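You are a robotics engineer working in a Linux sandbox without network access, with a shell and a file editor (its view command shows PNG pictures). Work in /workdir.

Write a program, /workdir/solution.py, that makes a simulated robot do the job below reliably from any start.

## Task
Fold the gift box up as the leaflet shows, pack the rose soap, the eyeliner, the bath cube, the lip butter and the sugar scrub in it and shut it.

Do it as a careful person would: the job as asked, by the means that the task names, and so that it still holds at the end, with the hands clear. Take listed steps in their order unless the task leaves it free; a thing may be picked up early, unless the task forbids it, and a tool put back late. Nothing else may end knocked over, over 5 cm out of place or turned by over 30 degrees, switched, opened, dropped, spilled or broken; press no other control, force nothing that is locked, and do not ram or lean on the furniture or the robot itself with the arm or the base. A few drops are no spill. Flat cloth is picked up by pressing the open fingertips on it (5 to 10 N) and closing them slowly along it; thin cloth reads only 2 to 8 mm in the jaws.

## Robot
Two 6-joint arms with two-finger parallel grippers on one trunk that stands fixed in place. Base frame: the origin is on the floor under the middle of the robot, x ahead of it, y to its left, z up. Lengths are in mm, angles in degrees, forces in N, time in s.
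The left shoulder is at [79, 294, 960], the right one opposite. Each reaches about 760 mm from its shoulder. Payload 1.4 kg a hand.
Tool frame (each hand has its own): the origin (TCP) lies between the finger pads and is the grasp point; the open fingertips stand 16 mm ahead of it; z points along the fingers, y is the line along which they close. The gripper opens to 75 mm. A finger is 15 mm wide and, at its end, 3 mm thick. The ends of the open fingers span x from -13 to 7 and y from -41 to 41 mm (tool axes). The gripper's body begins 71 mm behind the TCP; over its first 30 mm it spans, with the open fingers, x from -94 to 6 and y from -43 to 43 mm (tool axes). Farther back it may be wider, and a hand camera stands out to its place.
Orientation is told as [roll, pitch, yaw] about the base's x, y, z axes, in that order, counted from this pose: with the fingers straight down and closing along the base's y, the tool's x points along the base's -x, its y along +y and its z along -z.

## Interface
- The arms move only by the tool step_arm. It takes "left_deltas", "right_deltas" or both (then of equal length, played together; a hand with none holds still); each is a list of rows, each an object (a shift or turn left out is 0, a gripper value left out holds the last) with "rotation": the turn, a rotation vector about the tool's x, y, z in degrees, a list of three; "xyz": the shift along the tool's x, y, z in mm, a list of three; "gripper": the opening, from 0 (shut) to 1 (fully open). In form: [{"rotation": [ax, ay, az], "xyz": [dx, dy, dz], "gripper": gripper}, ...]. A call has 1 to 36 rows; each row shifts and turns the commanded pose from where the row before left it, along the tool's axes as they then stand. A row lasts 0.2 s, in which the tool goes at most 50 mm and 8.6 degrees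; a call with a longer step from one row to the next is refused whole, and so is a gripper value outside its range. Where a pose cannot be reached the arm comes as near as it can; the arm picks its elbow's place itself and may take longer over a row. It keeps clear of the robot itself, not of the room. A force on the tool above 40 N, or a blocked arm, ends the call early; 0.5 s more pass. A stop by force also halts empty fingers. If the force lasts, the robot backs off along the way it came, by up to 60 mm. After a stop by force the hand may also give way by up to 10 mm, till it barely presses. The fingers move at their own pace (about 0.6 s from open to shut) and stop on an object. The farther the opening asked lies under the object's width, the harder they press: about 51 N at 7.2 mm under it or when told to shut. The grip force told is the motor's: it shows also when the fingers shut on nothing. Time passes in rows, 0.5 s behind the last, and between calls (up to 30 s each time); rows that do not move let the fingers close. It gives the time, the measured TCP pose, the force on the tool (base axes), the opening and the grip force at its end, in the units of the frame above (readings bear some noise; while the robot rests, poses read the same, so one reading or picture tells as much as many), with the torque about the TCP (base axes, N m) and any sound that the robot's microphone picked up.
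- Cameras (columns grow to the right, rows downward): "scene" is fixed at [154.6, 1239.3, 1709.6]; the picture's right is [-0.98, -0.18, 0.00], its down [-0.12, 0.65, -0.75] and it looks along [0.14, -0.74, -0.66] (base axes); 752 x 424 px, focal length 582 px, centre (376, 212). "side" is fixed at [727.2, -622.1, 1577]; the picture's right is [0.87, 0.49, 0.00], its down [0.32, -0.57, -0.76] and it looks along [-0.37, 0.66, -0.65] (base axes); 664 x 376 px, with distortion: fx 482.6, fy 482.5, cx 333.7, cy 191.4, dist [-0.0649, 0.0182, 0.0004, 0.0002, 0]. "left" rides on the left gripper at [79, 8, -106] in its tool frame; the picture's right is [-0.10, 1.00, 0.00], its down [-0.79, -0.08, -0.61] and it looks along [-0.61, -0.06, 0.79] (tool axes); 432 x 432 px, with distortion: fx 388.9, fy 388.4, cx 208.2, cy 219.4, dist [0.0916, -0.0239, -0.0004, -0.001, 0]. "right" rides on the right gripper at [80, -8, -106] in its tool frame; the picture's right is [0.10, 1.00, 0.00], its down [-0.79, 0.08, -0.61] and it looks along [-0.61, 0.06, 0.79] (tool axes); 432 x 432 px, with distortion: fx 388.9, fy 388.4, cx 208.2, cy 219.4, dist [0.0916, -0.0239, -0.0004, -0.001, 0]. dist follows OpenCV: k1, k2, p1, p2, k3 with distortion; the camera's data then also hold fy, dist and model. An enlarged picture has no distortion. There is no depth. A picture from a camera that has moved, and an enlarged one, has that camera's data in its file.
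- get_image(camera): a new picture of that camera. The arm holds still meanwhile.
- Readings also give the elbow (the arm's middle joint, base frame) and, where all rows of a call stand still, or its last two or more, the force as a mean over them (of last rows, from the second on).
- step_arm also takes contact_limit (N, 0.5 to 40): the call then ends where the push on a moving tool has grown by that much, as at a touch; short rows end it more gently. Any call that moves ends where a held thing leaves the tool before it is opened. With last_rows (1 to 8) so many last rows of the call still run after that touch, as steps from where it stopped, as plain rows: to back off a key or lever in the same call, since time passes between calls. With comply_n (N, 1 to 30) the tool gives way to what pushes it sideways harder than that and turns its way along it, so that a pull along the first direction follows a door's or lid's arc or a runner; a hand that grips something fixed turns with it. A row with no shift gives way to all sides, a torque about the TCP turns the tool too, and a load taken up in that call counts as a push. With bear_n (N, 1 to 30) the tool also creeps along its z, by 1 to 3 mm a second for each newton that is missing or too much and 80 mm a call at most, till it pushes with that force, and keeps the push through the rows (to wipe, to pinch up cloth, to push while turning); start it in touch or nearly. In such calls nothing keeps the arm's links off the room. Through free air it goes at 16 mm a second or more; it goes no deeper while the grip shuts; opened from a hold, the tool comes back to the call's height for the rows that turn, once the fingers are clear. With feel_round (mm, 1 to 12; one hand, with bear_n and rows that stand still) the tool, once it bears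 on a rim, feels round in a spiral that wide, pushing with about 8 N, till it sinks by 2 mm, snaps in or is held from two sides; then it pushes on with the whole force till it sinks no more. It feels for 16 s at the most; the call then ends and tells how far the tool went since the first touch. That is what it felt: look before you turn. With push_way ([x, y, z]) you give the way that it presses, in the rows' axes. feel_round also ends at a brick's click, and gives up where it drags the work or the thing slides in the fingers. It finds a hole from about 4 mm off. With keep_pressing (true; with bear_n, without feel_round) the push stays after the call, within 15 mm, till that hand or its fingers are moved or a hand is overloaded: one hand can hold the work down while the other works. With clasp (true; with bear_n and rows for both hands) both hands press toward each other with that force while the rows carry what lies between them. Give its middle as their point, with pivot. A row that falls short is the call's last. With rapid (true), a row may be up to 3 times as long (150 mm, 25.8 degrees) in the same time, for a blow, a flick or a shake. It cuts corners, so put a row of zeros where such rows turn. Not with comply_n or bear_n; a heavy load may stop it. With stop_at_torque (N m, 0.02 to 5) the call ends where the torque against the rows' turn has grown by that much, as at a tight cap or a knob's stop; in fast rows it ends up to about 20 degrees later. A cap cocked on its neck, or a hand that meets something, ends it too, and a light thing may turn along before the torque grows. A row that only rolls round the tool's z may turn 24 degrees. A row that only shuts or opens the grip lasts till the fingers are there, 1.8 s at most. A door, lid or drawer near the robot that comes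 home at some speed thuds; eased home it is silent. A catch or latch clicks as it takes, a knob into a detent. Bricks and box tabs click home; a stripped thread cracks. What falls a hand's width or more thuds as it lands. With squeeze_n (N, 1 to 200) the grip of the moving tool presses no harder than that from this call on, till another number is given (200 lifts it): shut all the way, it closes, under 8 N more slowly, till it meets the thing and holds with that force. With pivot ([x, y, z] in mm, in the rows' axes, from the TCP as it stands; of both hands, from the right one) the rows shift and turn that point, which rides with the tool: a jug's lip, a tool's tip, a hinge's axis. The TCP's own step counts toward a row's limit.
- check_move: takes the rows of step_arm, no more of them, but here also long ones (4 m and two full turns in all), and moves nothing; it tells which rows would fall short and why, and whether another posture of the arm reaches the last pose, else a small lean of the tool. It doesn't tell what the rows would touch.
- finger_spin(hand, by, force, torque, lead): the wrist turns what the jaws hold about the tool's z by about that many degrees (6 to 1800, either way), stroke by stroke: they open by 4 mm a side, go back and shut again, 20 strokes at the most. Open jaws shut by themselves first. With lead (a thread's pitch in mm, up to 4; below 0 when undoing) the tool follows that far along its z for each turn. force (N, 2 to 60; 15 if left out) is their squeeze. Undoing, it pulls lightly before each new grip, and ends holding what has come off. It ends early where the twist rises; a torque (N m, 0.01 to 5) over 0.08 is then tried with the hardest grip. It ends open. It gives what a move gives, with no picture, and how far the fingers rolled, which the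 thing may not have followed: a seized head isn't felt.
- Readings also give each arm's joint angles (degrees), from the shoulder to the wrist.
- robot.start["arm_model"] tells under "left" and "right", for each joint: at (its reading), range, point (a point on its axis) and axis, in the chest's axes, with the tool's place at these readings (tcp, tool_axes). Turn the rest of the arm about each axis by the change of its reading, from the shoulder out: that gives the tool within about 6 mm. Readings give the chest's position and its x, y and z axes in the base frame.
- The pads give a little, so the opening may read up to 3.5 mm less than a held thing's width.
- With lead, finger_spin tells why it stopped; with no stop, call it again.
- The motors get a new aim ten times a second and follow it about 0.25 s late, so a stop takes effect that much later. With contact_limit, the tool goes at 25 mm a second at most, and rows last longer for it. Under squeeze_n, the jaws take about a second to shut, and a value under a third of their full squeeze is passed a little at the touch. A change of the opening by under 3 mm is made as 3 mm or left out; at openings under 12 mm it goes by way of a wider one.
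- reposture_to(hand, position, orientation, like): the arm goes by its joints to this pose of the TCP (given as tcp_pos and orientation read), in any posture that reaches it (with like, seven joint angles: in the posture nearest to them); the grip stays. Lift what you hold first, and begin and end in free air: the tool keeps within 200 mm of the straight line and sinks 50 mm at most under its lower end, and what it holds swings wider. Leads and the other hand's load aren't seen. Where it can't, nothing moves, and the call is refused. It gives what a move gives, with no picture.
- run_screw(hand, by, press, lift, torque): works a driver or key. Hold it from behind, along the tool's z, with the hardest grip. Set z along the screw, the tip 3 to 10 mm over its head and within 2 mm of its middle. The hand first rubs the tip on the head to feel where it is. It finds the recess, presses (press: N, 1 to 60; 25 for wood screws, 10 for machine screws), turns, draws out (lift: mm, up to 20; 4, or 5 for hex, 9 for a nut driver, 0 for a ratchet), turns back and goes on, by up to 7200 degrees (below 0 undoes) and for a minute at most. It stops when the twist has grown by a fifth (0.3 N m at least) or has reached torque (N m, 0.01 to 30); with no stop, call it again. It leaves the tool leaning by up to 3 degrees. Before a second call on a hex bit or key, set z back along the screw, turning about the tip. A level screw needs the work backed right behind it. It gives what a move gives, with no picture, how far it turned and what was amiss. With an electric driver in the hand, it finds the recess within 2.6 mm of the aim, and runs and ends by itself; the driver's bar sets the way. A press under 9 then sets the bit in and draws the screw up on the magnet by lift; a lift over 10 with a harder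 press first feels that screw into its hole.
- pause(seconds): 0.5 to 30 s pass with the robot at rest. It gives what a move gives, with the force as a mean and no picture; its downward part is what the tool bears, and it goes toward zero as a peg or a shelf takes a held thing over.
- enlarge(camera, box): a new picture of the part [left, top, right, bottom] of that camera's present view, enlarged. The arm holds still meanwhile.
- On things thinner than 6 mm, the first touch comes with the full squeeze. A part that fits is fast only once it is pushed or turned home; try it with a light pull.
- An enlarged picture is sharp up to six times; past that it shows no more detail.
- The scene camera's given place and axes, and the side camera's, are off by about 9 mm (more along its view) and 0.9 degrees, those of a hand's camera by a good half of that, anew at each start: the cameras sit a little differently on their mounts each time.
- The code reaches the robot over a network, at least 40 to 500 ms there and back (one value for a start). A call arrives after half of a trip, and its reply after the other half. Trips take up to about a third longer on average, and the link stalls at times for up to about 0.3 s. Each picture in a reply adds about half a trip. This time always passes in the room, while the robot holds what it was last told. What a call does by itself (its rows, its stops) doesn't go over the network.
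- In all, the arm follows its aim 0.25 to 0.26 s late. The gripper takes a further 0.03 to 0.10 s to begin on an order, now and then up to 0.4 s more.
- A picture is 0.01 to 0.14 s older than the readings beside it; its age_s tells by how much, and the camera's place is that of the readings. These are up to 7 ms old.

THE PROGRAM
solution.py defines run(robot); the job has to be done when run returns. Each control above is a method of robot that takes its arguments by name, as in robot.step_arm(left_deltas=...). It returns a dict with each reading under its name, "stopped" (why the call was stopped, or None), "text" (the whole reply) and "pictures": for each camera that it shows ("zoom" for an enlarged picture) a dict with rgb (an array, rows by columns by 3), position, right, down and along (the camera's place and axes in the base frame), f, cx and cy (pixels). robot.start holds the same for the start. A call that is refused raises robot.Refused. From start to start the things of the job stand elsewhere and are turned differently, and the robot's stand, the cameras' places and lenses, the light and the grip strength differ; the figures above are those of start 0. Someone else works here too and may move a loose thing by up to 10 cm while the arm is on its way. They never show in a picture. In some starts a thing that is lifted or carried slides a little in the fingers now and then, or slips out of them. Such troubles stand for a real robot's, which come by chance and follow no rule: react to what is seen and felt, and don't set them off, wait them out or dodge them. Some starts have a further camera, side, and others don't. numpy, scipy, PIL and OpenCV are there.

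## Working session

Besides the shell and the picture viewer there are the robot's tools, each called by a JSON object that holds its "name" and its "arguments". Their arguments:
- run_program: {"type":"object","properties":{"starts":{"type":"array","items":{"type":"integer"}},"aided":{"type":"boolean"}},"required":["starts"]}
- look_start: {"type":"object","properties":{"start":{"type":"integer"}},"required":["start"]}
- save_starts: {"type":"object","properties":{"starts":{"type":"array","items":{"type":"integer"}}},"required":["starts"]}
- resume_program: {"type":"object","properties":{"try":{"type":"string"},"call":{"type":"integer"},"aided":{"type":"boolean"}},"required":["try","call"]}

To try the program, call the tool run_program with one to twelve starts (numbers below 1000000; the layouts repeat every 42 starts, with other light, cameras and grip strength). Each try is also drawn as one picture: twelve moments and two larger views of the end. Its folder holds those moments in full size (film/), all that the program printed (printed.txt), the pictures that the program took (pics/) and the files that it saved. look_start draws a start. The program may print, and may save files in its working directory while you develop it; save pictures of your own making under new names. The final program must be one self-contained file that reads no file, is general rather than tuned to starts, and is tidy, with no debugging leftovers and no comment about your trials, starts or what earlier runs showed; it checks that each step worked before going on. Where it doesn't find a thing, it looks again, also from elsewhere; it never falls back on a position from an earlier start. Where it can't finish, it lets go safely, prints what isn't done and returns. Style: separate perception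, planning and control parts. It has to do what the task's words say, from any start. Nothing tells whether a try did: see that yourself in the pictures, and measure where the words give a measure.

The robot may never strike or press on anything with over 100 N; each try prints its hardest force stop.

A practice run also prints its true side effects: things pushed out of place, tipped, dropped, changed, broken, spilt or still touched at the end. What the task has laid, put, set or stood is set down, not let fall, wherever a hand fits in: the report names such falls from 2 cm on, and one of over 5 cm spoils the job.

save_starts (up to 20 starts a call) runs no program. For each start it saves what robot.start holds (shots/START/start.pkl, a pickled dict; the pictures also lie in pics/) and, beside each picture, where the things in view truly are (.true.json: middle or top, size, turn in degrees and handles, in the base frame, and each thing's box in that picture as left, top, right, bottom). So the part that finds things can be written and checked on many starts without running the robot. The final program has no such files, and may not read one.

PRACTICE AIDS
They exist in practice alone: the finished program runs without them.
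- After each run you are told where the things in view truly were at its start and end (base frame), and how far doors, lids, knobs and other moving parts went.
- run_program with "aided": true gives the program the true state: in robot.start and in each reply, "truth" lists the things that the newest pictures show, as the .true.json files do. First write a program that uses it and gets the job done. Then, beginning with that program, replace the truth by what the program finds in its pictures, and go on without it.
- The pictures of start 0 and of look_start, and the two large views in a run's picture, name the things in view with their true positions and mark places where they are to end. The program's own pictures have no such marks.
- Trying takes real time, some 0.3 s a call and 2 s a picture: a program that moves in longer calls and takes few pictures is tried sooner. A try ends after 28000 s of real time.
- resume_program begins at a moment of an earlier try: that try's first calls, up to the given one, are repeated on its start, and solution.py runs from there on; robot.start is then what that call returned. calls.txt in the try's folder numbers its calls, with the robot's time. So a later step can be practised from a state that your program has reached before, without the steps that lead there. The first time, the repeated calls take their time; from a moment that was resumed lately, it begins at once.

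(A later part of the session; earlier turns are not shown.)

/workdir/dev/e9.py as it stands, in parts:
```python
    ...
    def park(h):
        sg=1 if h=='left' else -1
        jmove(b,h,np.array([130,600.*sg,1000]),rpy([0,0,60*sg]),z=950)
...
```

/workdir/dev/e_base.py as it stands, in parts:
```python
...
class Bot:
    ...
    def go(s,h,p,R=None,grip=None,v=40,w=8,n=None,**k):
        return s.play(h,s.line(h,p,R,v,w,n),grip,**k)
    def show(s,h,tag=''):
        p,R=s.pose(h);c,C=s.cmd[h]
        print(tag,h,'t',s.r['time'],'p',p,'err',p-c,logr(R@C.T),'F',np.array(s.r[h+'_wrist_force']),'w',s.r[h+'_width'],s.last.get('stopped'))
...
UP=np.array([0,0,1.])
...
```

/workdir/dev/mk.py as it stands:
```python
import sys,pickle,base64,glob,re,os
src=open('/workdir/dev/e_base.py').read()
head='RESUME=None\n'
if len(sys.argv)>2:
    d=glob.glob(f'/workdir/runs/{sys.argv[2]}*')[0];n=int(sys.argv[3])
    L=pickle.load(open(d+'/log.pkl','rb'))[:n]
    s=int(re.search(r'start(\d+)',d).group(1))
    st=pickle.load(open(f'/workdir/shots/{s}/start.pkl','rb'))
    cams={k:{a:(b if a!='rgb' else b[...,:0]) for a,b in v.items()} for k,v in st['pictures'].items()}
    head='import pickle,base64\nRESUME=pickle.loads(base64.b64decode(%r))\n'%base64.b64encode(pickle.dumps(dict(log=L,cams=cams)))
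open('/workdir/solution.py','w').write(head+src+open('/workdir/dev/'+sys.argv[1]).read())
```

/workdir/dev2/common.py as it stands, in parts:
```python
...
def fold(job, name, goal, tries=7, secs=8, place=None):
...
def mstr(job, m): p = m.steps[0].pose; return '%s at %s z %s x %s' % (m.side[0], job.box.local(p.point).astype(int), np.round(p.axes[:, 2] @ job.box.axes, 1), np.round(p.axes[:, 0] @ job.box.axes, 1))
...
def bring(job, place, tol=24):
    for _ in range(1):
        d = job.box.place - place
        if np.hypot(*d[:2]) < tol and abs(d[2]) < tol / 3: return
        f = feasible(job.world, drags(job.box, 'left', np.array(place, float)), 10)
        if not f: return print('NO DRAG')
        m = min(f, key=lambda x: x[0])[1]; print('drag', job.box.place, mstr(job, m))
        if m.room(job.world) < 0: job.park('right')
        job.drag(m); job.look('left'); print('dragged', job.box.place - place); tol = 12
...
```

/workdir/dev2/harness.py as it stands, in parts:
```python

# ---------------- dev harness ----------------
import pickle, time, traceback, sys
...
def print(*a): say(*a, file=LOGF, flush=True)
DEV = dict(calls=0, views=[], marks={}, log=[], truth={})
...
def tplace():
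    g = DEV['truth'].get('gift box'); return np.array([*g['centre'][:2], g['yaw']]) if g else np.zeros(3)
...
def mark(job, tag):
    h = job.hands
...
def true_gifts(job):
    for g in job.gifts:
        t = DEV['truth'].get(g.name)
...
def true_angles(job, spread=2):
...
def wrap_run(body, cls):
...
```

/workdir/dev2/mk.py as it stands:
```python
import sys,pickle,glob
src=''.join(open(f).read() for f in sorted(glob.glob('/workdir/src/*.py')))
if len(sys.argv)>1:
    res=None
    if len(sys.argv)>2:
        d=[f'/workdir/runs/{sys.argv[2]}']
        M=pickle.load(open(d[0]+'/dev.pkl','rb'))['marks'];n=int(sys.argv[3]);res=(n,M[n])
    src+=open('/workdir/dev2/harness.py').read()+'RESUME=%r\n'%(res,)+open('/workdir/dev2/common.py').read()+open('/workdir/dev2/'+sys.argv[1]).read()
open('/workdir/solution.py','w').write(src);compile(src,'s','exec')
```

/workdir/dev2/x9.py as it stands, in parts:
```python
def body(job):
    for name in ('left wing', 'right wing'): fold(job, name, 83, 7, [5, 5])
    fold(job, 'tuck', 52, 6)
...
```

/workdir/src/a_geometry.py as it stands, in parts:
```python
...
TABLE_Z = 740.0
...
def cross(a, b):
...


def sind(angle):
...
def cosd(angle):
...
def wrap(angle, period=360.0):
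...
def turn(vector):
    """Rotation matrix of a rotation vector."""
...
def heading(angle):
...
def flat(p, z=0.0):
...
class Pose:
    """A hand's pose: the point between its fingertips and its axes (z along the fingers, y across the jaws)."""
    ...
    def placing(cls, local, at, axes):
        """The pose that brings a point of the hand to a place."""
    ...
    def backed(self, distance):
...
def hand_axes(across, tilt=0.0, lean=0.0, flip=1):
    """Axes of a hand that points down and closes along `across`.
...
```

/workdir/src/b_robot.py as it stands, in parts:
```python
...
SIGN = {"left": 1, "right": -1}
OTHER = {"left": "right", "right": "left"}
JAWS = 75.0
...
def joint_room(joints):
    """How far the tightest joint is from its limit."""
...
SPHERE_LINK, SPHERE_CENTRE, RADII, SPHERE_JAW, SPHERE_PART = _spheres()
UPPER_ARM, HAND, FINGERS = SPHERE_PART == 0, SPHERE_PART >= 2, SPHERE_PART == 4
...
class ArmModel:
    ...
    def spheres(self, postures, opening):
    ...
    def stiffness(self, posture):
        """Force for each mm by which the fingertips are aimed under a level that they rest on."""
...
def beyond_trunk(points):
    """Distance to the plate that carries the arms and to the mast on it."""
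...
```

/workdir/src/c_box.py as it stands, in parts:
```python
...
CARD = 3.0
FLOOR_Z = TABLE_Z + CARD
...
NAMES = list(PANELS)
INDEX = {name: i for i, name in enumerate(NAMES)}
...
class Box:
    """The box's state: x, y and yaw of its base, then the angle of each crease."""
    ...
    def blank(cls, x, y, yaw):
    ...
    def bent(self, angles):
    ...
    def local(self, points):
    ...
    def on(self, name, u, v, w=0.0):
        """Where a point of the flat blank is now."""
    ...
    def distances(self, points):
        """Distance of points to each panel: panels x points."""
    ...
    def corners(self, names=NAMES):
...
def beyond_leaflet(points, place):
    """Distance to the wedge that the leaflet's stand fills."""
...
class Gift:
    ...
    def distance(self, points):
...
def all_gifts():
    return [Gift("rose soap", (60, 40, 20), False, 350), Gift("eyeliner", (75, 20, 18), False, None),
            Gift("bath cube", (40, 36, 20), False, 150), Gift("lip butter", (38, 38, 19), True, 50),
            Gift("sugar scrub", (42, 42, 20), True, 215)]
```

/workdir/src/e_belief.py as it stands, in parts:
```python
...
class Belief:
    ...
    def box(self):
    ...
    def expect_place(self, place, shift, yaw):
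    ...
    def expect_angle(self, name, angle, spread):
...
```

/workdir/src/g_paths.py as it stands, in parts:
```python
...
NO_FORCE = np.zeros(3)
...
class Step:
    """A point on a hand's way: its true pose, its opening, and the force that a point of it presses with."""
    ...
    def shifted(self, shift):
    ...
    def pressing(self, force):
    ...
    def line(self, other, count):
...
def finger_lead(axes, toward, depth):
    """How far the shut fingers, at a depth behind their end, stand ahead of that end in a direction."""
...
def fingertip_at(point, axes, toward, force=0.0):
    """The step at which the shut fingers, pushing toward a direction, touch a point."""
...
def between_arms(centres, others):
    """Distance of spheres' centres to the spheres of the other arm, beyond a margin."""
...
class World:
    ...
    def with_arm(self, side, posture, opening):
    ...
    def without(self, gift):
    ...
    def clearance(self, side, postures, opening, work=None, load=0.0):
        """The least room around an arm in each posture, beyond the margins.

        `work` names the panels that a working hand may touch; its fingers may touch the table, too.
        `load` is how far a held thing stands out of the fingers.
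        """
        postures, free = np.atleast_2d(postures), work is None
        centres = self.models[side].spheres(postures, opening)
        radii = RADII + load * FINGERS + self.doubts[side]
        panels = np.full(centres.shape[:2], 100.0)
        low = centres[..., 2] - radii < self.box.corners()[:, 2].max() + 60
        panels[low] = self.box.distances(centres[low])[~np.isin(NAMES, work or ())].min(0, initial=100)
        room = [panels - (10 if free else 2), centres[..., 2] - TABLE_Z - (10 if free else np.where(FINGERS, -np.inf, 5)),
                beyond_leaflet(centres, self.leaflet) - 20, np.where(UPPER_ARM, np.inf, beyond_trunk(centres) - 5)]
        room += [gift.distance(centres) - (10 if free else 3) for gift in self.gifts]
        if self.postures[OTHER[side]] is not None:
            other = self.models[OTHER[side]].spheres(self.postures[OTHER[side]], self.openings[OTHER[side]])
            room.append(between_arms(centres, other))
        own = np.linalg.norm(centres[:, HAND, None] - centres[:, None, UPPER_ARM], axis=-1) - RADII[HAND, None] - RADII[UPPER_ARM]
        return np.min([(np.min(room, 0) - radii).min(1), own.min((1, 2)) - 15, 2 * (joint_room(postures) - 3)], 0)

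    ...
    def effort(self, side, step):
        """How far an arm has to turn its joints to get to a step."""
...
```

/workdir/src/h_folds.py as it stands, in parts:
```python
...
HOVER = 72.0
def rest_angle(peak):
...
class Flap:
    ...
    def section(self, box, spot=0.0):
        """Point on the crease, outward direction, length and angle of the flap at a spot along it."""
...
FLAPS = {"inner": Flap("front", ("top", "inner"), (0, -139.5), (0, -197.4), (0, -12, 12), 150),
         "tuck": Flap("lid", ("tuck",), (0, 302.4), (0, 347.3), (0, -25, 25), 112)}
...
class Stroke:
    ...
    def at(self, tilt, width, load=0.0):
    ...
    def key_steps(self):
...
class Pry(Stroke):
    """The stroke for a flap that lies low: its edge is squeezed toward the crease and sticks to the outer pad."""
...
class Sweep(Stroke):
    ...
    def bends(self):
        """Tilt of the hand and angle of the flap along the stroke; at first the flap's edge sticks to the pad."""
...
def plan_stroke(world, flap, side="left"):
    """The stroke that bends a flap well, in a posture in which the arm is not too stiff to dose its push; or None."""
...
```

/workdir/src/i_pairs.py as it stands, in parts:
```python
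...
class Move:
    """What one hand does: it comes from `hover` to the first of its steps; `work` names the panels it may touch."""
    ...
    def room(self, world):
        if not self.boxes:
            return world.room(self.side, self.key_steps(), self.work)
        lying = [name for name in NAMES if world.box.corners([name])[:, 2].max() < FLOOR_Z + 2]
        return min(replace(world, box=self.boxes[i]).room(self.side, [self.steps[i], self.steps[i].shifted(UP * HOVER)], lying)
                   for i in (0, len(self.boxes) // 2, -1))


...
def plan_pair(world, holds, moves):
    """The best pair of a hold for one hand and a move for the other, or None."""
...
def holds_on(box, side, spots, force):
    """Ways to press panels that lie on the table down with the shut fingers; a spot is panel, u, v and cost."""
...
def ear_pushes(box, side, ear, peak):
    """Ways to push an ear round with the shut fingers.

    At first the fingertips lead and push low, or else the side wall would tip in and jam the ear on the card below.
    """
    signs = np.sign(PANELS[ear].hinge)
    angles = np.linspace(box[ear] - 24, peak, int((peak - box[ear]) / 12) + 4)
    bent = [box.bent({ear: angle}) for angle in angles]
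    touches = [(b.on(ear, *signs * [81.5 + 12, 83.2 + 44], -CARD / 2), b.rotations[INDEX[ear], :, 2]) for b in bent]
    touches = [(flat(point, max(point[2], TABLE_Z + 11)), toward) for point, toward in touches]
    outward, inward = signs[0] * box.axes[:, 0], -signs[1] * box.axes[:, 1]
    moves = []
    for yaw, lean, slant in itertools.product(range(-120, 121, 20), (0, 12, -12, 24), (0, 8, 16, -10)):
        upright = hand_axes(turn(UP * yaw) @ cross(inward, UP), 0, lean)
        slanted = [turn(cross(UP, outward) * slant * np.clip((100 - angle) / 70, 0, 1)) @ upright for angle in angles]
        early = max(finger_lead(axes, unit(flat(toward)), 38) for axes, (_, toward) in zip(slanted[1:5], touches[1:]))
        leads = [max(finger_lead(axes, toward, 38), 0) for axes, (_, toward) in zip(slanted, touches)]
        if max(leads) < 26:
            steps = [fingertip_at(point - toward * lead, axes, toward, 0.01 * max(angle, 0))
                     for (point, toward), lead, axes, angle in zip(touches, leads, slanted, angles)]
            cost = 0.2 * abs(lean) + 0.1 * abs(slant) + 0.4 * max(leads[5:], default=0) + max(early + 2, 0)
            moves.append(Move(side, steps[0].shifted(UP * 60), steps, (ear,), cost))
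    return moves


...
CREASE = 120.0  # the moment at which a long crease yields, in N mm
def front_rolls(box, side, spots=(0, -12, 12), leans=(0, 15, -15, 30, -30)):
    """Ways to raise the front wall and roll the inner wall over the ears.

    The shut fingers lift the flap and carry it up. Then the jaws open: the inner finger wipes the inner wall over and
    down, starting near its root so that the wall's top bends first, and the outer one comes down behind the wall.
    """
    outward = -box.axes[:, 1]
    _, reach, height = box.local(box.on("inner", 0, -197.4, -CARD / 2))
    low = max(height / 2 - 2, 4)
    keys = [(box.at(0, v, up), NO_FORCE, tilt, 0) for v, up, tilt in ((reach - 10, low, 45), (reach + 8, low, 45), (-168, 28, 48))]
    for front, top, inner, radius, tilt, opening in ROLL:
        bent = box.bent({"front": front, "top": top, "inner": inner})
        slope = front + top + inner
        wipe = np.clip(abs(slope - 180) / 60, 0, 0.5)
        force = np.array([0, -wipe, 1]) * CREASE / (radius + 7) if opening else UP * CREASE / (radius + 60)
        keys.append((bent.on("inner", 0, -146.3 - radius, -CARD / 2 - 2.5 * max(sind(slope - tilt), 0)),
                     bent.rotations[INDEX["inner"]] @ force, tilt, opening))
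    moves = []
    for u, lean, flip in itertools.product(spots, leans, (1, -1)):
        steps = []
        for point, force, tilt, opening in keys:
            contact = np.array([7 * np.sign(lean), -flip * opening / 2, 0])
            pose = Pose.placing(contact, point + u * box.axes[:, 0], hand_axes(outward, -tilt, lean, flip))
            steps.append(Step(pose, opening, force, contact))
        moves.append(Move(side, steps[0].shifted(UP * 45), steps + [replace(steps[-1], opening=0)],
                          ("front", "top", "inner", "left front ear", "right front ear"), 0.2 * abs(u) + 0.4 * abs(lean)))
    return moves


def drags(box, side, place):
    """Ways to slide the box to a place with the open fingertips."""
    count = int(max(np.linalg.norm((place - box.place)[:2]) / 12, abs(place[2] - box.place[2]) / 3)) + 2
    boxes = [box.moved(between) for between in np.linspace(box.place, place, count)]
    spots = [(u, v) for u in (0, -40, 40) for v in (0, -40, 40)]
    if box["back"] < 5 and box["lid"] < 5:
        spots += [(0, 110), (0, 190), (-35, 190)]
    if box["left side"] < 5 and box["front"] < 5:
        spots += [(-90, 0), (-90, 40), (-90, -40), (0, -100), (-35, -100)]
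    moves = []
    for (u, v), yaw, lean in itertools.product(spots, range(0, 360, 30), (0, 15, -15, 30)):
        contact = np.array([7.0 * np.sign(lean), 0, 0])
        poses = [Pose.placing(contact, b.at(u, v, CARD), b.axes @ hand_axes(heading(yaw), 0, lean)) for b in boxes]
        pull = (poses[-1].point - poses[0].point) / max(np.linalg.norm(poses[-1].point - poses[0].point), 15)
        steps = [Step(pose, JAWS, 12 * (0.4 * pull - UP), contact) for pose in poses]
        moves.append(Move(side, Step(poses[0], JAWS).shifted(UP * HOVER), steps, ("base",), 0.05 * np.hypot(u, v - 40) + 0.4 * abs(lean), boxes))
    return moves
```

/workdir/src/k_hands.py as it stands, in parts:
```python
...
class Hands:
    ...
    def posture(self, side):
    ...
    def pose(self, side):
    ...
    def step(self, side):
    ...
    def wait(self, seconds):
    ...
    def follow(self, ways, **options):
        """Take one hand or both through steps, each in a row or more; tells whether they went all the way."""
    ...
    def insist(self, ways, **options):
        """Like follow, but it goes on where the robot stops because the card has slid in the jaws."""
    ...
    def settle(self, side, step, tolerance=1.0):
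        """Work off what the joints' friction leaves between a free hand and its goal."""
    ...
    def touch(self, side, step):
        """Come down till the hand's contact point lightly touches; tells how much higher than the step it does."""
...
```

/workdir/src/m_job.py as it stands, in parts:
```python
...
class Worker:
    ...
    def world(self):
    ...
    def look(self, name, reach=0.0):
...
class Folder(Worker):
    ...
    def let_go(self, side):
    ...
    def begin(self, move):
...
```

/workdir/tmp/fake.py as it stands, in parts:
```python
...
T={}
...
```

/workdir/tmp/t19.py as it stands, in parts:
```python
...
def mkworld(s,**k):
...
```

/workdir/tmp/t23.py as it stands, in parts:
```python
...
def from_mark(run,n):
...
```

View /workdir/tmp/m.png

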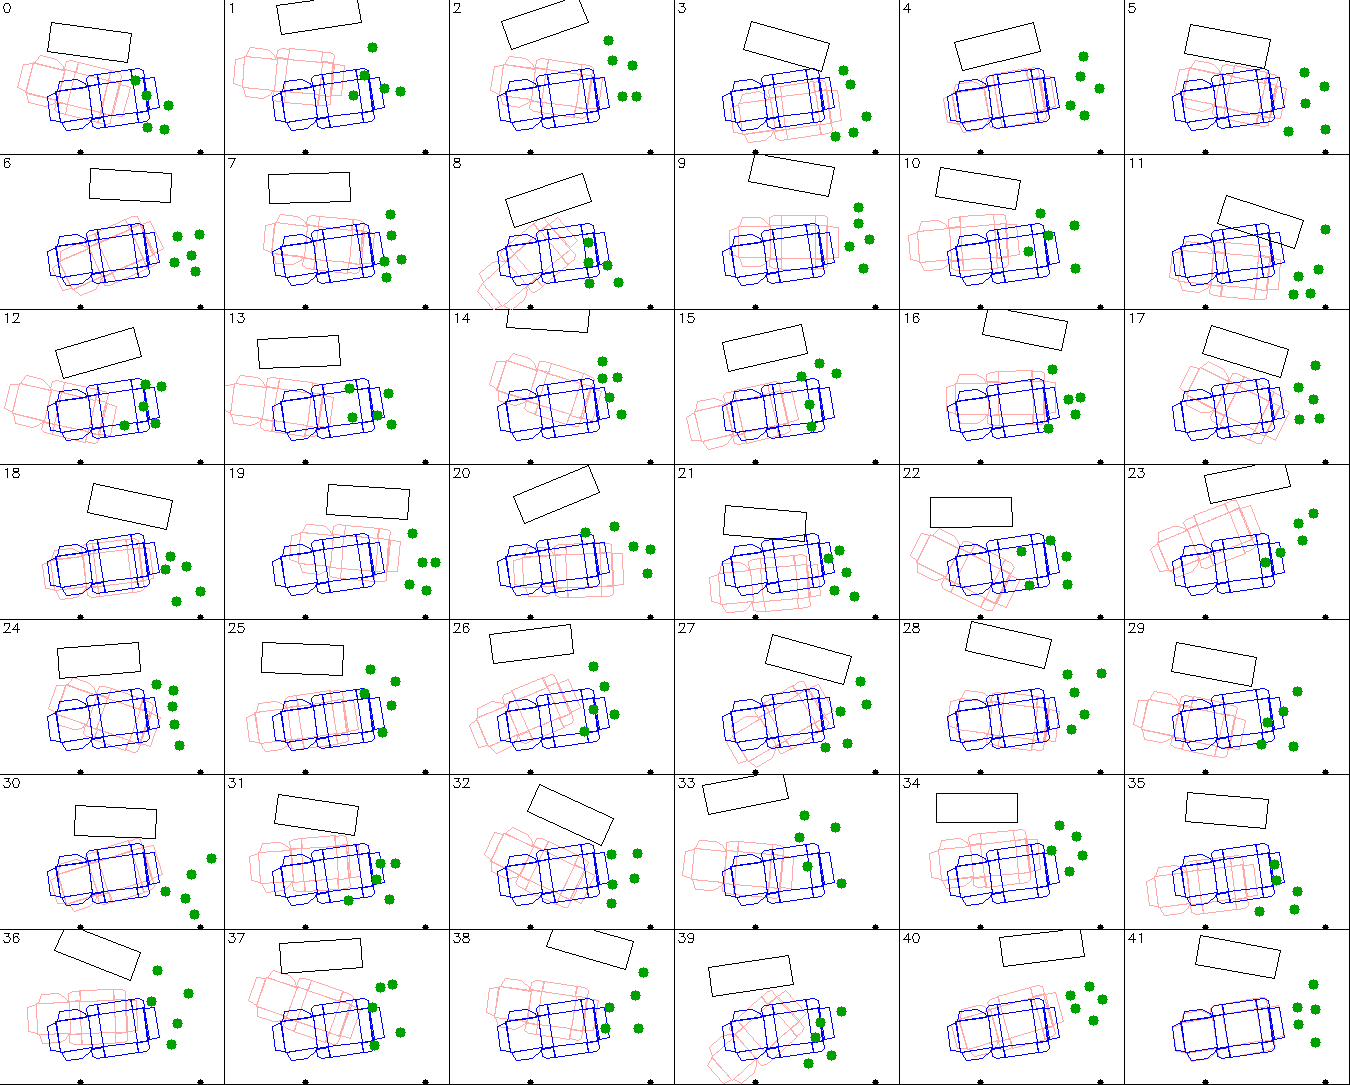

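```bash
cd /workdir; cat > tmp/why.py <<'E'
exec(open('/workdir/tmp/t23.py').read().split('if __name__')[0])
def why(w,side,step,work=()):
    m=w.models[side];q=m.posture(step.pose);c=m.spheres(q,step.opening);out={'joint':2*(joint_room(q)-3)}
    d=w.box.distances(c)-RADII
    for i,n in enumerate(NAMES): out[n]=(d[i][~FINGERS] if n in work else d[i]).min()-2
    out['table']=(c[:,2]-TABLE_Z-RADII)[~FINGERS].min()-5;out['leaf']=(beyond_leaflet(c,w.leaflet)-RADII).min()-20;out['trunk']=(beyond_trunk(c)-RADII)[~UPPER_ARM].min()-5
    for g in w.gifts: out[g.name]=(g.distance(c)-RADII).min()-3
    if w.postures[OTHER[side]] is not None: out['arm']=(between_arms(c,w.models[OTHER[side]].spheres(w.postures[OTHER[side]],w.openings[OTHER[side]]))-RADII).min()
    return {k:int(v) for k,v in out.items() if v<2},q
E
cat > tmp/t31.py <<'E'
exec(open('/workdir/tmp/why.py').read())
R,B,w=from_mark('045_start4',269);print(w.leaflet)
w=replace(w,box=w.box.bent({'left wing':88}));fl=FLAPS['right wing']
for flip in (1,-1):
    st=Pry('left',fl,*fl.section(w.box),30,0,flip)
    for s in st.key_steps(): print(flip,why(w,'left',s,('lid','right wing')),w.room('left',[s],('lid','right wing')))
E
python3 tmp/t31.py
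```

```text
[577. 189.  14.]
1 ({}, array([ -1.5,  32.4, 129.2, -14.8,  92.4, -86. ])) 15.066037310616366
1 ({'leaf': -12}, array([ -2.5,  54.6,  77.4,  51.9,  90. , -86.4])) -12.893305813571939
1 ({'leaf': 1}, array([ -1.7,  33.3, 122.3,  -4.8,  92. , -86.1])) 1.2377293157272042
1 ({}, array([ -2.5,  47.9,  72.3,  63.8,  90. , -86.5])) 23.106694186427653
-1 ({}, array([-16.4,  33.1, 127.7, -13.5,  84.3,  81.4])) 15.066037310616345
-1 ({'leaf': -13}, array([-13.6,  55.4,  75.7,  52.7,  90.8,  82.5])) -13.952877593302041
-1 ({'leaf': 1}, array([-15.8,  34. , 120.8,  -3.7,  85.2,  81.5])) 1.2377293157273073
-1 ({}, array([-13.6,  48.9,  70.5,  64.5,  90.8,  82.5])) 22.04721932370971
```

```bash
cd /workdir; python3 - <<'E'
import re
p='src/g_paths.py';s=open(p).read()
s=s.replace("""        panels[low] = self.box.distances(centres[low])[~np.isin(NAMES, work or ())].min(0, initial=100)
""","""        touched = np.outer(np.isin(NAMES, work or ()), np.broadcast_to(FINGERS, low.shape)[low])
        panels[low] = np.where(touched, 100, self.box.distances(centres[low])).min(0)
""").replace("`work` names the panels that a working hand may touch; its fingers may touch the table, too.","`work` names the panels that the fingers of a working hand may touch; they may touch the table, too.")
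open(p,'w').write(s)
p='src/i_pairs.py';s=open(p).read()
s=s.replace("""        lying = [name for name in NAMES if world.box.corners([name])[:, 2].max() < FLOOR_Z + 2]
        return min(replace(world, box=self.boxes[i]).room(self.side, [self.steps[i], self.steps[i].shifted(UP * HOVER)], lying)
                   for i in (0, len(self.boxes) // 2, -1))
""","""        room = replace(world, box=self.boxes[0]).room(self.side, [self.hover, self.steps[0]], self.work)
        for i in np.linspace(len(self.steps) - 1, 0, 5).astype(int)[:-1]:
            if room > 0:
                room = min(room, replace(world, box=self.boxes[i]).room(self.side, [self.steps[i]], self.work))
        return room
""")
s=s.replace("""    moves = []
    for (u, v), yaw, lean in itertools.product(spots, range(0, 360, 30), (0, 15, -15, 30)):""","""    moves, lying = [], tuple(name for name in NAMES if box.corners([name])[:, 2].max() < FLOOR_Z + 2)
    for (u, v), yaw, lean in itertools.product(spots, range(0, 360, 30), (0, 15, -15, 30)):""").replace('steps, ("base",), 0.05','steps, lying, 0.05')
open(p,'w').write(s)
E
cat > src/j_lid.py <<'E'


# ======================================================================================
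# Planning: the lid
# ======================================================================================

LID_LENGTH = 162.9
FRONT_WALL = ("front", "top", "inner", "left front ear", "right front ear")


def slanted(axes, toward, angle):
    """A hand's axes with the wrist swung toward a level direction."""
    return turn(cross(UP, toward) * angle) @ axes


def swung(box, angle):
    """The box with the lid swung up from the table: first the back wall rises, then the lid bends. At 180 it is shut."""
    return box.bent({"back": min(angle, 90), "lid": max(angle - 90, 0)})


def lid_lifts(box, side):
    """Ways to take the lid by its tuck and to stand it up, with the back wall, and let it down till it rests."""
    moves = []
    for u, lean, flip, peak in itertools.product((0, -35, 35), (0, 15, -15), (1, -1), (90, 75, 60)):
        angles = np.r_[np.linspace(box["back"], peak, 19), np.linspace(peak, rest_angle(peak), 7)[1:]]
        boxes = [box.bent({"back": angle, "tuck": min(box["tuck"], max(125 - angle, box["tuck"] - 30))}) for angle in angles]
        steps = [Step(Pose(b.on("tuck", u, 302.4 + 20) + b.rotations[INDEX["lid"], :, 1] * b["back"] / 45,
                           hand_axes(box.axes[:, 1], b["back"] + b["lid"] + b["tuck"] - 90, lean, flip)), 0) for b in boxes]
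        steps[0] = replace(steps[0], opening=24)
        moves.append(Move(side, Step(steps[0].pose.backed(50), 24), steps, ("tuck",),
                          0.1 * abs(u) + 0.4 * abs(lean) + 90 - peak, boxes))
    return moves


def lid_push(box, axes, u, reach):
    """The step at which the shut fingers bear on the outside of the lid, `reach` from its crease."""
    toward = box.rotations[INDEX["lid"], :, 2]
    lead = max(finger_lead(axes, toward, LID_LENGTH - reach), 0)
    return fingertip_at(box.on("lid", u, 139.5 + reach, -CARD / 2 - lead), axes, toward, CREASE / reach)


def lid_pushes(box, side, until):
    """Ways to push the lid up and over from behind."""
    angles = np.linspace(box["back"] + box["lid"] - 8, until, 25)
    boxes = [swung(box, angle) for angle in angles]
    moves = []
    for u, yaw, slant in itertools.product((0, 30, -30), range(0, 360, 30), (35, 25, 45)):
        upright = box.axes @ hand_axes(heading(yaw))
        steps = [lid_push(b, slanted(upright, box.axes[:, 1], np.interp(angle, (100, 150), (slant, 20))), u, 130)
                 for angle, b in zip(angles, boxes)]
        lead = finger_lead(steps[0].pose.axes, boxes[0].rotations[INDEX["lid"], :, 2], 33)
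        moves.append(Move(side, steps[0].pressing(NO_FORCE).shifted(25 * (UP + box.axes[:, 1])), steps, ("lid", "tuck"),
                          0.1 * abs(u) + 0.3 * abs(slant - 35) + 0.5 * lead, boxes))
    return moves


def ridge_holds(box, side):
    """Ways to hold the box down by the top of its front wall, leaning out of the lid's way."""
    holds = []
    for u, yaw, slant in itertools.product((0, -30, 30), range(0, 360, 30), (28, 22)):
        axes = slanted(box.axes @ hand_axes(heading(yaw)), -box.axes[:, 1], slant)
        step = fingertip_at(box.at(u, -83, 56), axes, -UP, 15)
        boxes = [swung(box, angle) for angle in (110, 125, 135, 145)]
        holds.append(Move(side, step.pressing(NO_FORCE).shifted(UP * 30), [step] * 4, FRONT_WALL,
                          0.1 * abs(u) + 0.5 * finger_lead(axes, box.axes[:, 1], 30), boxes))
    return holds


# ======================================================================================
# Planning: the gifts
# ======================================================================================

BEDS = {"rose soap": (-28, 36), "eyeliner": (0, -48), "bath cube": (34, 36), "lip butter": (-30, -11), "sugar scrub": (29, -10)}
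LOW_CARRY, HIGH_CARRY = 30.0, 68.0


@dataclass(frozen=True, eq=False)
class Grip:
    """A hand's hold on a gift: the bearing of the jaws in the gift's axes, and the hand's lean."""
    side: str
    gift: Gift
    across: float
    lean: float

    @property
    def width(self):
        return self.gift.size[0 if self.across % 180 == 0 else 1]

    def step(self, place, level, opening=0.0):
        """Where the hand is when the gift lies at a place."""
        axes = hand_axes(heading(place[2] + self.across), 0, self.lean)
        height = 4 + 6 * cosd(self.lean) + 7 * abs(sind(self.lean))
        return Step(Pose.placing([0, 0, -6], flat(place, level + height), axes), opening)

    def around(self, gap):
        return self.step(self.gift.place, self.gift.level, min(self.width + 2 * gap, JAWS))


def grips(world, gift):
    """The holds that can be taken on a gift where it lies, each with its cost."""
    found = []
    bearings = range(0, 360, 30) if gift.round else (90, 270, 0, 180) if gift.size[0] < 62 else (90, 270)
    for side, across, lean in itertools.product(SIGN, bearings, (0, 15, -15, 30, -30, 42, -45)):
        grip = Grip(side, gift, across, lean)
        step = grip.around(9)
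        room = world.without(gift).with_arm(OTHER[side], None, 0).room(side, [step, step.shifted(UP * 50)], ("base",))
        if room > 0:
            found.append((0.5 * abs(lean) + 0.5 * grip.width - 0.5 * min(room, 10) + 0.03 * world.effort(side, step), grip))
    return sorted(found, key=lambda pair: pair[0])


def carry_way(world, grip, place, level):
    """Steps that take a gift low over the table, and over the wall of the box where they must, to a place; or None."""
    gift, box = grip.gift, world.box
    start, goal = np.r_[gift.place, gift.level], np.r_[place, level]
    radius = gift.size[0] / 2 if gift.round else np.hypot(*gift.size[:2]) / 2
    middle = (start + goal)[:2] / 2
    for via in (middle, box.at(0, -160)[:2], middle - [80, 0], middle - [160, 60]):
        legs = np.linalg.norm([via - start[:2], goal[:2] - via], axis=1)
        count = int(max(legs.sum() / 18, abs(goal[2] - start[2]) / 7)) + 3
        way = np.linspace(start, goal, count)
        for axis in (0, 1):
            way[:, axis] = np.interp(np.linspace(0, legs.sum(), count), (0, legs[0], legs.sum()), (start[axis], via[axis], goal[axis]))
        centres = np.c_[way[:, :2], np.full(count, TABLE_Z + LOW_CARRY + 10)]
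        way[:, 3] = TABLE_Z + np.interp(box.distances(centres).min(0) - radius, (30, 75), (HIGH_CARRY, LOW_CARRY))
        centres[:, 2] = way[:, 3] + radius
        if min(beyond_leaflet(centres - UP * radius, world.leaflet).min() - 15, box.distances(centres).min() - 4) < radius:
            continue
        way = np.r_[np.linspace(start, way[0], 4)[1:-1], way, np.linspace(way[-1], goal, 5)[1:]]
        steps = [grip.step(point[:3], point[3], grip.width) for point in way]
        if world.room(grip.side, steps[::-2], ("base",)) > 0:
            return [replace(step, opening=0) for step in steps]
    return None


def plan_carry(world, gift, goals, level, holds=None):
    """The best hold on a gift and the way on which it takes the gift to one of some places (x, y, yaw, cost), or None."""
    options = []
    for cost, grip in holds or grips(world, gift):
        free = world.without(gift).with_arm(OTHER[grip.side], None, 0)
        for *place, extra in goals:
            for turned in wrap(place[2] - gift.place[2]) + np.array([0, -360, 360]):
                if abs(turned) < 200:
                    options.append((cost + extra + 0.03 * abs(turned), grip, free, np.r_[place[:2], gift.place[2] + turned]))
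    best, best_cost = None, np.inf
    for cost, grip, free, place in sorted(options, key=lambda option: option[0]):
        if cost - 12 >= best_cost:
            break
        released = grip.step(place, level, grip.width + 8)
        room = free.room(grip.side, [released, released.shifted(UP * HOVER)], ("base",))
        if room > 0 and cost - 2 * min(room, 6) < best_cost and (steps := carry_way(free, grip, place, level)):
            best, best_cost = (grip, place, steps), cost - 2 * min(room, 6)
    return best


def beds(box, gift):
    """Places for a gift in the box, with their costs."""
    turns = range(0, 360, 30) if gift.round else (0, 180)
    return [(*box.at(*BEDS[gift.name])[:2], box.place[2] + turned, 0) for turned in turns]
E
cat >> dev2/common.py <<'E'
def lift(job):
    h = job.hands; box = job.box
    spots = [('base', u, v, 0.1 * abs(v) + 0.1 * abs(u)) for u in (0, -40, 40) for v in (-45, -20)]
    t = time.time(); pair = plan_pair(job.world, holds_on(box, 'right', spots, 18), lid_lifts(box, 'left'))
    if pair is None: return print('NO PLAN lift')
    hold, move = pair; print('lift %.1fs' % (time.time() - t), mstr(job, hold), mstr(job, move), move.cost)
    job.go('left', move.hover); job.hold(hold); job.begin(move)
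    h.follow({'left': [replace(move.steps[0], opening=0)] * 2}, squeeze_n=15)
    for i in range(1, len(move.steps), 6):
        h.insist({'left': move.steps[i:i + 6]})
        if i == 13: h.wait(4)
    op = replace(h.step('left'), opening=24); h.insist({'left': [op, op] + op.line(Step(op.pose.backed(50), 24), 4)}, squeeze_n=200)
    job.let_go('right'); job.belief.expect_place(job.box.place, 4, 2); job.belief.expect_angle('back', move.boxes[-1]['back'], 5); true_angles(job); job.look('right'); mark(job, 'lifted')
def pack(job, g):
    h = job.hands; true_gifts(job); t = time.time(); plan = plan_carry(job.world, g, beds(job.box, g), FLOOR_Z)
    if plan is None: return print('NO PLAN', g.name)
    grip, place, steps = plan; side = grip.side; print('pack', g.name, '%.1fs' % (time.time() - t), side, grip.across, grip.lean, place[2] - g.place[2])
    st = grip.around(9); job.go(side, st.shifted(UP * 50)); h.move(side, st.shifted(UP * 22)); h.settle(side, st.shifted(UP * 22)); h.move(side, st, 8)
    h.follow({side: [replace(st, opening=0)] * 2}, squeeze_n=14); show(job, side, 'gripped')
    h.follow({side: steps[:-2]}); print('rise', h.touch(side, steps[-1]))
    op = replace(h.step(side), opening=h.width(side) + 9); h.follow({side: [op, op] + op.line(op.shifted(UP * HOVER), 5)})
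    g.place, g.level = place, FLOOR_Z; job.look(side); T = DEV['truth'][g.name]; print('laid', Box.blank(*tplace()).local(np.array(T['centre'])), T['yaw'], T['tilt'])
E
cat > dev2/x9.py <<'E'
def body(job):
    job.leaflet = job.leaflet + [16, 0, 0]
    for name in ('left wing', 'right wing'): fold(job, name, 83, 7, [5, 5])
    fold(job, 'tuck', 52, 6)
    lift(job); job.park('left')
    for g in job.gifts: pack(job, g)
    mark(job, 'packed')
run = wrap_run(body, Folder)
E
python3 dev2/mk.py x9.py 045_start4 269 && python3 tmp/fake.py 4 && grep -v "#" tmp/log.txt | cut -c1-170
```

```text
Pry left wing ang -0 in 2 top 40 lean -15 flip 1 K 2.9 to 40
Pry left wing ang 18 in 2 top 40 lean -15 flip 1 K 2.9 to 58
Sweep left wing ang 30 in 29 top 40 lean 0 flip 1 K 3.6 to 150
MARK left wing 297 t606 416,117,6 
Pry right wing ang -0 in 2 top 50 lean 0 flip 1 K 1.2 to 50
Pry right wing ang 25 in 2 top 50 lean 0 flip 1 K 1.2 to 75
Sweep right wing ang 41 in 34 top 45 lean 0 flip 1 K 1.4 to 150
MARK right wing 325 t656 416,117,6 
Pry tuck ang 0 in 2 top 50 lean 0 flip 1 K 1.8 to 50
Pry tuck ang 25 in 2 top 50 lean 0 flip 1 K 1.8 to 75
Sweep tuck ang 41 in 34 top 45 lean 0 flip 1 K 1.9 to 112
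MARK tuck 352 t702 416,117,6 
lift 0.4s r at [-39 -19   3] z [ 0.  0. -1.] x [-0.8  0.6  0. ] l at [  0 310  20] z [ 0.3 -0.4 -0.9] x [-1.  -0.1 -0.2] 21.0
MARK lifted 372 t732 416,117,6 
pack rose soap 0.0s right 90 30 42.32804727164708
rise -11.853084493735423
laid [ -70.8 -262.    10. ] -37.0 0
pack eyeliner 0.0s right 270 15 -55.67195272835295
rise -11.494687109654365
laid [  -2.3 -414.     9. ] -119.0 0
NO PLAN bath cube
pack lip butter 0.0s right 120 30 -10.671952728352835
rise -11.055916688682828
laid [ 165.1 -352.2    9. ] -14.0 0
pack sugar scrub 0.1s right 90 30 5.32804727164708
rise -11.972431845645701
laid [-125.9 -327.6   10. ] 90.0 0
MARK packed 421 t818 416,117,6 
```

```bash
cd /workdir; cat > tmp/t32.py <<'E'
exec(open('/workdir/tmp/why.py').read())
w=mkworld(14);w=replace(w,gifts=[],leaflet=np.array([2000.,0,0]))
A={n:90 for n in NAMES[1:] if n not in('back','lid','tuck','left wing','right wing')}
def d(st,w): return '--------' if st is None else '%d/%3d/%.1f'%(st.top,st.lean,w.stiffness('left',st.start))
for yaw in (-20,-8,5):
  for y in (-20,40,110):
    row=[]
    for x in (350,380,410):
        ww=replace(w,box=Box.blank(x,y,yaw).bent(A));row.append(' '.join(d(plan_stroke(ww,FLAPS[n]),ww) for n in ('left wing','right wing','tuck')))
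    print('%3d %3d'%(yaw,y),' | '.join(row))
E
time python3 tmp/t32.py
```

```text
-20 -20 35/-15/2.1 50/  0/1.0 50/  0/1.3 | 30/-15/1.9 -------- 50/  0/1.1 | 25/  0/2.1 -------- 50/  0/1.0
-20  40 35/-15/2.1 50/  0/1.0 50/  0/1.3 | 30/-15/1.8 50/  0/0.9 50/  0/1.1 | 25/  0/2.0 -------- 50/  0/1.0
-20 110 35/  0/2.5 50/  0/1.0 50/  0/1.2 | 35/  0/2.3 50/  0/1.0 50/  0/1.1 | 30/  0/2.0 50/-15/0.8 50/  0/1.0
 -8 -20 40/-15/3.1 50/  0/1.2 50/  0/1.8 | 35/-15/2.4 50/  0/1.1 50/  0/1.5 | 35/-15/2.2 50/  0/0.9 50/  0/1.3
 -8  40 45/-15/3.2 50/  0/1.2 50/  0/1.7 | 40/-15/2.6 50/  0/1.1 50/  0/1.5 | 35/-15/2.2 50/  0/1.0 50/  0/1.3
 -8 110 40/-15/2.4 50/  0/1.2 50/  0/1.5 | 35/-15/2.1 50/  0/1.1 50/  0/1.4 | 35/  0/2.6 50/  0/1.0 50/  0/1.2
  5 -20 50/-15/3.2 50/  0/1.5 50/-15/1.8 | 45/-15/3.1 50/  0/1.5 50/  0/2.0 | 40/-15/2.4 50/  0/1.3 50/  0/1.7
  5  40 50/-15/4.4 50/  0/1.5 50/  0/2.2 | 45/-15/3.6 50/  0/1.4 50/  0/1.9 | 40/-15/3.0 50/  0/1.3 50/  0/1.8
  5 110 50/-15/6.5 45/  0/1.6 50/  0/1.9 | 45/-15/3.6 50/  0/1.4 50/  0/1.9 | 40/-15/3.0 50/  0/1.2 50/  0/1.6
real	0m2.176s
user	0m2.351s
sys	0m0.024s
```

```bash
cd /workdir; cat > dev2/x9.py <<'E'
P2 = (385, 30, -4)
def body(job):
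    for name in ('left wing', 'right wing'): fold(job, name, 83, 7, [5, 5], place=P2)
    fold(job, 'tuck', 52, 6)
    lift(job); job.park('left')
    for g in job.gifts: pack(job, g)
    mark(job, 'packed')
run = wrap_run(body, Folder)
E
sed -i 's/and abs(d\[2\]) < tol \/ 3: return/and abs(d[2]) < tol \/ 1.5: return/' dev2/common.py
python3 dev2/mk.py x9.py 045_start4 269 && python3 tmp/fake.py 4 && grep -v -E "#|rise|laid" tmp/log.txt | cut -c1-150
```

```text
drag [413.7 116.5   5.3] l at [ 0 40  3] z [ 0.  0. -1.] x [0. 1. 0.]
dragged [0. 0. 0.]
Pry left wing ang -0 in 2 top 40 lean -15 flip -1 K 3.1 to 40
Pry left wing ang 18 in 2 top 40 lean -15 flip -1 K 3.1 to 58
Sweep left wing ang 30 in 29 top 35 lean 0 flip -1 K 3.3 to 150
MARK left wing 306 t622 416,117,6 
Pry right wing ang -0 in 2 top 50 lean 0 flip 1 K 1.1 to 50
Pry right wing ang 25 in 2 top 50 lean 0 flip 1 K 1.1 to 75
Sweep right wing ang 41 in 34 top 45 lean 0 flip 1 K 1.3 to 150
MARK right wing 334 t669 416,117,6 
Pry tuck ang 0 in 2 top 50 lean 0 flip 1 K 1.8 to 50
Pry tuck ang 25 in 2 top 50 lean 0 flip 1 K 1.8 to 75
Sweep tuck ang 41 in 34 top 45 lean 0 flip 1 K 1.8 to 112
MARK tuck 361 t715 416,117,6 
lift 0.5s r at [  0 -19   3] z [ 0.  0. -1.] x [-0.9  0.4  0. ] l at [  0 310  20] z [ 0.3 -0.4 -0.9] x [-1.  -0.1 -0.2] 36.0
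MARK lifted 381 t744 416,117,6 
pack rose soap 0.0s right 90 0 33.0
pack eyeliner 0.0s right 270 0 -65.0
pack bath cube 0.0s right 90 15 -12.0
pack lip butter 0.0s right 210 0 -20.0
pack sugar scrub 0.1s right 90 0 -4.0
MARK packed 442 t849 416,117,6 
```

```bash
cd /workdir; cat > tmp/t33.py <<'E'
exec(open('/workdir/tmp/why.py').read())
w=mkworld(14);w=replace(w,gifts=[],leaflet=np.array([2000.,0,0]))
A={n:90 for n in NAMES[1:] if n not in('back','lid','tuck')};A['tuck']=63
w=replace(w,box=Box.blank(385,30,-4).bent(A))
for m in lid_lifts(w.box,'left'):
    if m.cost<12: print(m.cost,int(m.room(w)),[why(replace(w,box=m.boxes[i]),'left',m.steps[i],m.work)[0] for i in (0,12,18)],w.models['left'].posture(m.steps[18].pose))
E
time python3 tmp/t33.py
```

```text
0.0 -87 [{}, {'joint': -12}, {'joint': -87}] [ 39.5  63.5   8.9 128.8 117.8  41.1]
0.0 -64 [{'joint': -72}, {'joint': -64}, {'joint': -45}] [  46.7   39.2   57.2  108.   114.9 -131.6]
6.0 -29 [{}, {}, {'joint': -29}] [ 43.5  44.6  45.7  99.7 126.3  38.4]
6.0 -64 [{'joint': -68}, {'joint': -59}, {'joint': -105}] [  42.8   63.1   12.7  138.   105.7 -131.6]
6.0 -5 [{}, {'joint': -61}, {'joint': -117}] [ 35.6  67.3   0.7 143.8 109.7  42.2]
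6.0 -68 [{'joint': -80}, {'joint': -74}, {'joint': -36}] [  50.4   25.6   80.8   88.3  124.7 -133.4]
3.5 -69 [{}, {'joint': -5}, {'joint': -69}] [ 42.1  56.2  26.5 119.8 116.8  43.8]
3.5 -58 [{'joint': -65}, {'joint': -57}, {'joint': -40}] [  50.3   32.6   68.2  105.1  113.4 -128.1]
9.5 -22 [{}, {}, {'joint': -22}] [ 46.6  36.6  59.4  96.2 125.7  42.1]
9.5 -59 [{'joint': -63}, {'joint': -54}, {'joint': -76}] [  45.8   47.3   43.7  123.4  103.9 -129. ]
9.5 -11 [{}, {'joint': -40}, {'joint': -107}] [ 37.8  66.3   7.4 138.9 108.5  44.1]
9.5 -58 [{'joint': -71}, {'joint': -65}, {'joint': -27}] [  54.6   21.1   87.5   88.9  123.5 -128.5]
3.5 -95 [{}, {'joint': -25}, {'joint': -95}] [ 37.2  64.7   2.6 132.8 118.7  38.6]
3.5 -70 [{'joint': -77}, {'joint': -70}, {'joint': -56}] [  43.6   48.3   41.3  113.5  116.2 -134.7]
9.5 -56 [{}, {}, {'joint': -56}] [ 40.8  61.4  13.6 113.  126.8  35. ]
9.5 -67 [{'joint': -71}, {'joint': -62}, {'joint': -114}] [  40.1   64.3    6.5  142.3  107.2 -133.8]
9.5 -44 [{'joint': 0}, {'joint': -88}, {'joint': -128}] [ 33.6  68.4  -6.2 149.1 110.7  40.4]
9.5 -76 [{'joint': -87}, {'joint': -82}, {'joint': -45}] [  46.7   30.9   72.7   88.6  125.6 -137.8]
real	0m0.505s
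user	0m0.698s
sys	0m0.012s
```

```bash
cd /workdir; sed -i 's/itertools.product((0, -35, 35), (0, 15, -15), (1, -1), (90, 75, 60))/itertools.product((0, -35), (0, 15, -15, 30, -30), (1, -1), (90, 75, 60))/' src/j_lid.py; python3 dev2/mk.py x9.py 045_start4 269 && python3 tmp/fake.py 4 && grep -E "^lift|Trace|NO" tmp/log.txt | cut -c1-150
```

```text
lift 0.6s r at [  0 -19   3] z [ 0.  0. -1.] x [-0.9  0.4  0. ] l at [  0 310  20] z [ 0.3 -0.4 -0.9] x [-1.  -0.1 -0.2] 36.0
```

```bash
cd /workdir; sed -i 's/if m.cost<12:/if m.cost in (12,15.5,21,24.5) and m.steps[0].pose.axes[1,1]>0:/' tmp/t33.py; python3 tmp/t33.py
```

```text
21.0 0 [{}, {}, {'joint': 0}] [ 37.4  32.   68.1  85.3 127.2  30.8]
21.0 -5 [{}, {'joint': -28}, {'joint': -100}] [ 29.9  66.8   8.1 135.1 112.7  37. ]
12.0 14 [{}, {}, {}] [ 47.5  27.9  74.   75.4 134.8  33.1]
12.0 -73 [{'joint': -41}, {'joint': -108}, {'joint': -142}] [ 31.9  71.6  -5.3 156.3 101.9  42.3]
24.5 1 [{}, {}, {'joint': 1}] [ 40.3  25.5  78.   84.1 126.9  34.4]
24.5 -77 [{}, {'joint': -14}, {'joint': -77}] [ 31.8  58.5  28.4 123.7 111.7  38.8]
15.5 14 [{}, {}, {}] [ 51.1  23.1  81.   76.9 134.8  38.3]
15.5 -43 [{'joint': -8}, {'joint': -81, 'tuck': 1}, {'joint': -130}] [ 33.7  70.7   2.  150.2 100.6  43.6]
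```

```bash
cd /workdir; python3 - <<'E'
p='src/j_lid.py';s=open(p).read()
a=s.index('def lid_lifts');b=s.index('def lid_push(')
s=s[:a]+'''def lid_lifts(box, side, peak=62):
    """Ways to take the lid by its tuck, lift it off the table with the back wall, and let it down till it rests."""
    angles = np.r_[np.linspace(box["back"], peak, 14), np.linspace(peak, rest_angle(peak), 6)[1:]]
    boxes = [box.bent({"back": angle, "tuck": min(box["tuck"], max(110 - angle, box["tuck"] - 20))}) for angle in angles]
    moves = []
    for u, lean, flip in itertools.product((0, -35, 35), (0, 15, -15, 30, -30), (1, -1)):
        steps = [Step(Pose(b.on("tuck", u, 302.4 + 20) + b.rotations[INDEX["lid"], :, 1] * b["back"] / 30,
                           hand_axes(box.axes[:, 1], b["back"] + b["lid"] + b["tuck"] - 90, lean, flip)), 0) for b in boxes]
        steps[0] = replace(steps[0], opening=24)
        moves.append(Move(side, Step(steps[0].pose.backed(50), 24), steps, ("tuck",), 0.1 * abs(u) + 0.4 * abs(lean), boxes))
    return moves


'''+s[b:]
open(p,'w').write(s)
p='dev2/common.py';s=open(p).read()
a=s.index("    for i in range(1, len(move.steps), 6):");b=s.index("def pack(")
s=s[:a]+'''    h.insist({'left': move.steps[1:7]}); h.insist({'left': move.steps[7:14]}); h.wait(3); h.insist({'left': move.steps[14:]})
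    op = replace(h.step('left'), opening=24); h.insist({'left': [op, op] + op.line(Step(op.pose.backed(50), 24), 4)}, squeeze_n=200)
    job.belief.expect_angle('back', move.boxes[-1]['back'], 5); true_angles(job); job.look('left'); mark(job, 'lifted')
    ms = [m for m in lid_pushes(job.box, 'left', 92) if m.room(job.world) > 0]
    if ms:
        m = min(ms, key=lambda m: m.cost + 0.05 * job.world.effort('left', m.hover)); print('stand', mstr(job, m), m.cost)
        job.begin(m); h.follow({'left': m.steps[:12]}); h.follow({'left': m.steps[12:]}); h.wait(4); h.follow({'left': [s.pressing(NO_FORCE) for s in m.steps[:5:-2]]})
        job.let_go('left'); job.belief.expect_angle('back', 50, 5)
    else: print('NO PLAN stand')
    job.let_go('right'); job.belief.expect_place(job.box.place, 4, 2); true_angles(job); job.look('right'); mark(job, 'stood')
'''+s[b:]
open(p,'w').write(s)
E
python3 dev2/mk.py x9.py 045_start4 269 && python3 tmp/fake.py 4 && grep -E -A3 "^lift|Trace|NO|^stand" tmp/log.txt | cut -c1-150
```

```text
lift 0.3s r at [  0 -19   3] z [ 0.  0. -1.] x [-0.9  0.4  0. ] l at [  0 310  20] z [ 0.3 -0.4 -0.9] x [-1.  -0.1 -0.2] 6.0
  move #364 t723 r [  1.3 -20.5  13. ] tilt-0.2 F [-1  1 -1] w0.0/0 g0 | 416,117,6 
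  touch #366 t725 r [ -0.  -20.   -1.9] tilt0.0 F [-1  1 -1] w0.0/0 g0 | 416,117,6 
  hold #370 t729 r [  3.7 -36.2 -25.9] tilt3.0 F [-1  1 -1] w0.0/0 g0 | 416,117,6 
--
stand l at [  0 268  50] z [ 0.  -0.6 -0.8] x [-0.  -0.8  0.6] 8.804889158153912
  lift #383 t750 l [ -0.5 197.7 148.2] tilt0.1 F [-1  1  0] w0.0/0 g41 | 416,117,6 
  lift #384 t754 l [ -1.5  88.2 182.8] tilt-0.1 F [-1  1  0] w0.0/0 g41 | 416,117,6 
  lift #386 t756 l [ -0.4 238.8 107.7] tilt-0.0 F [-1  1  0] w0.0/0 g41 | 416,117,6 
```

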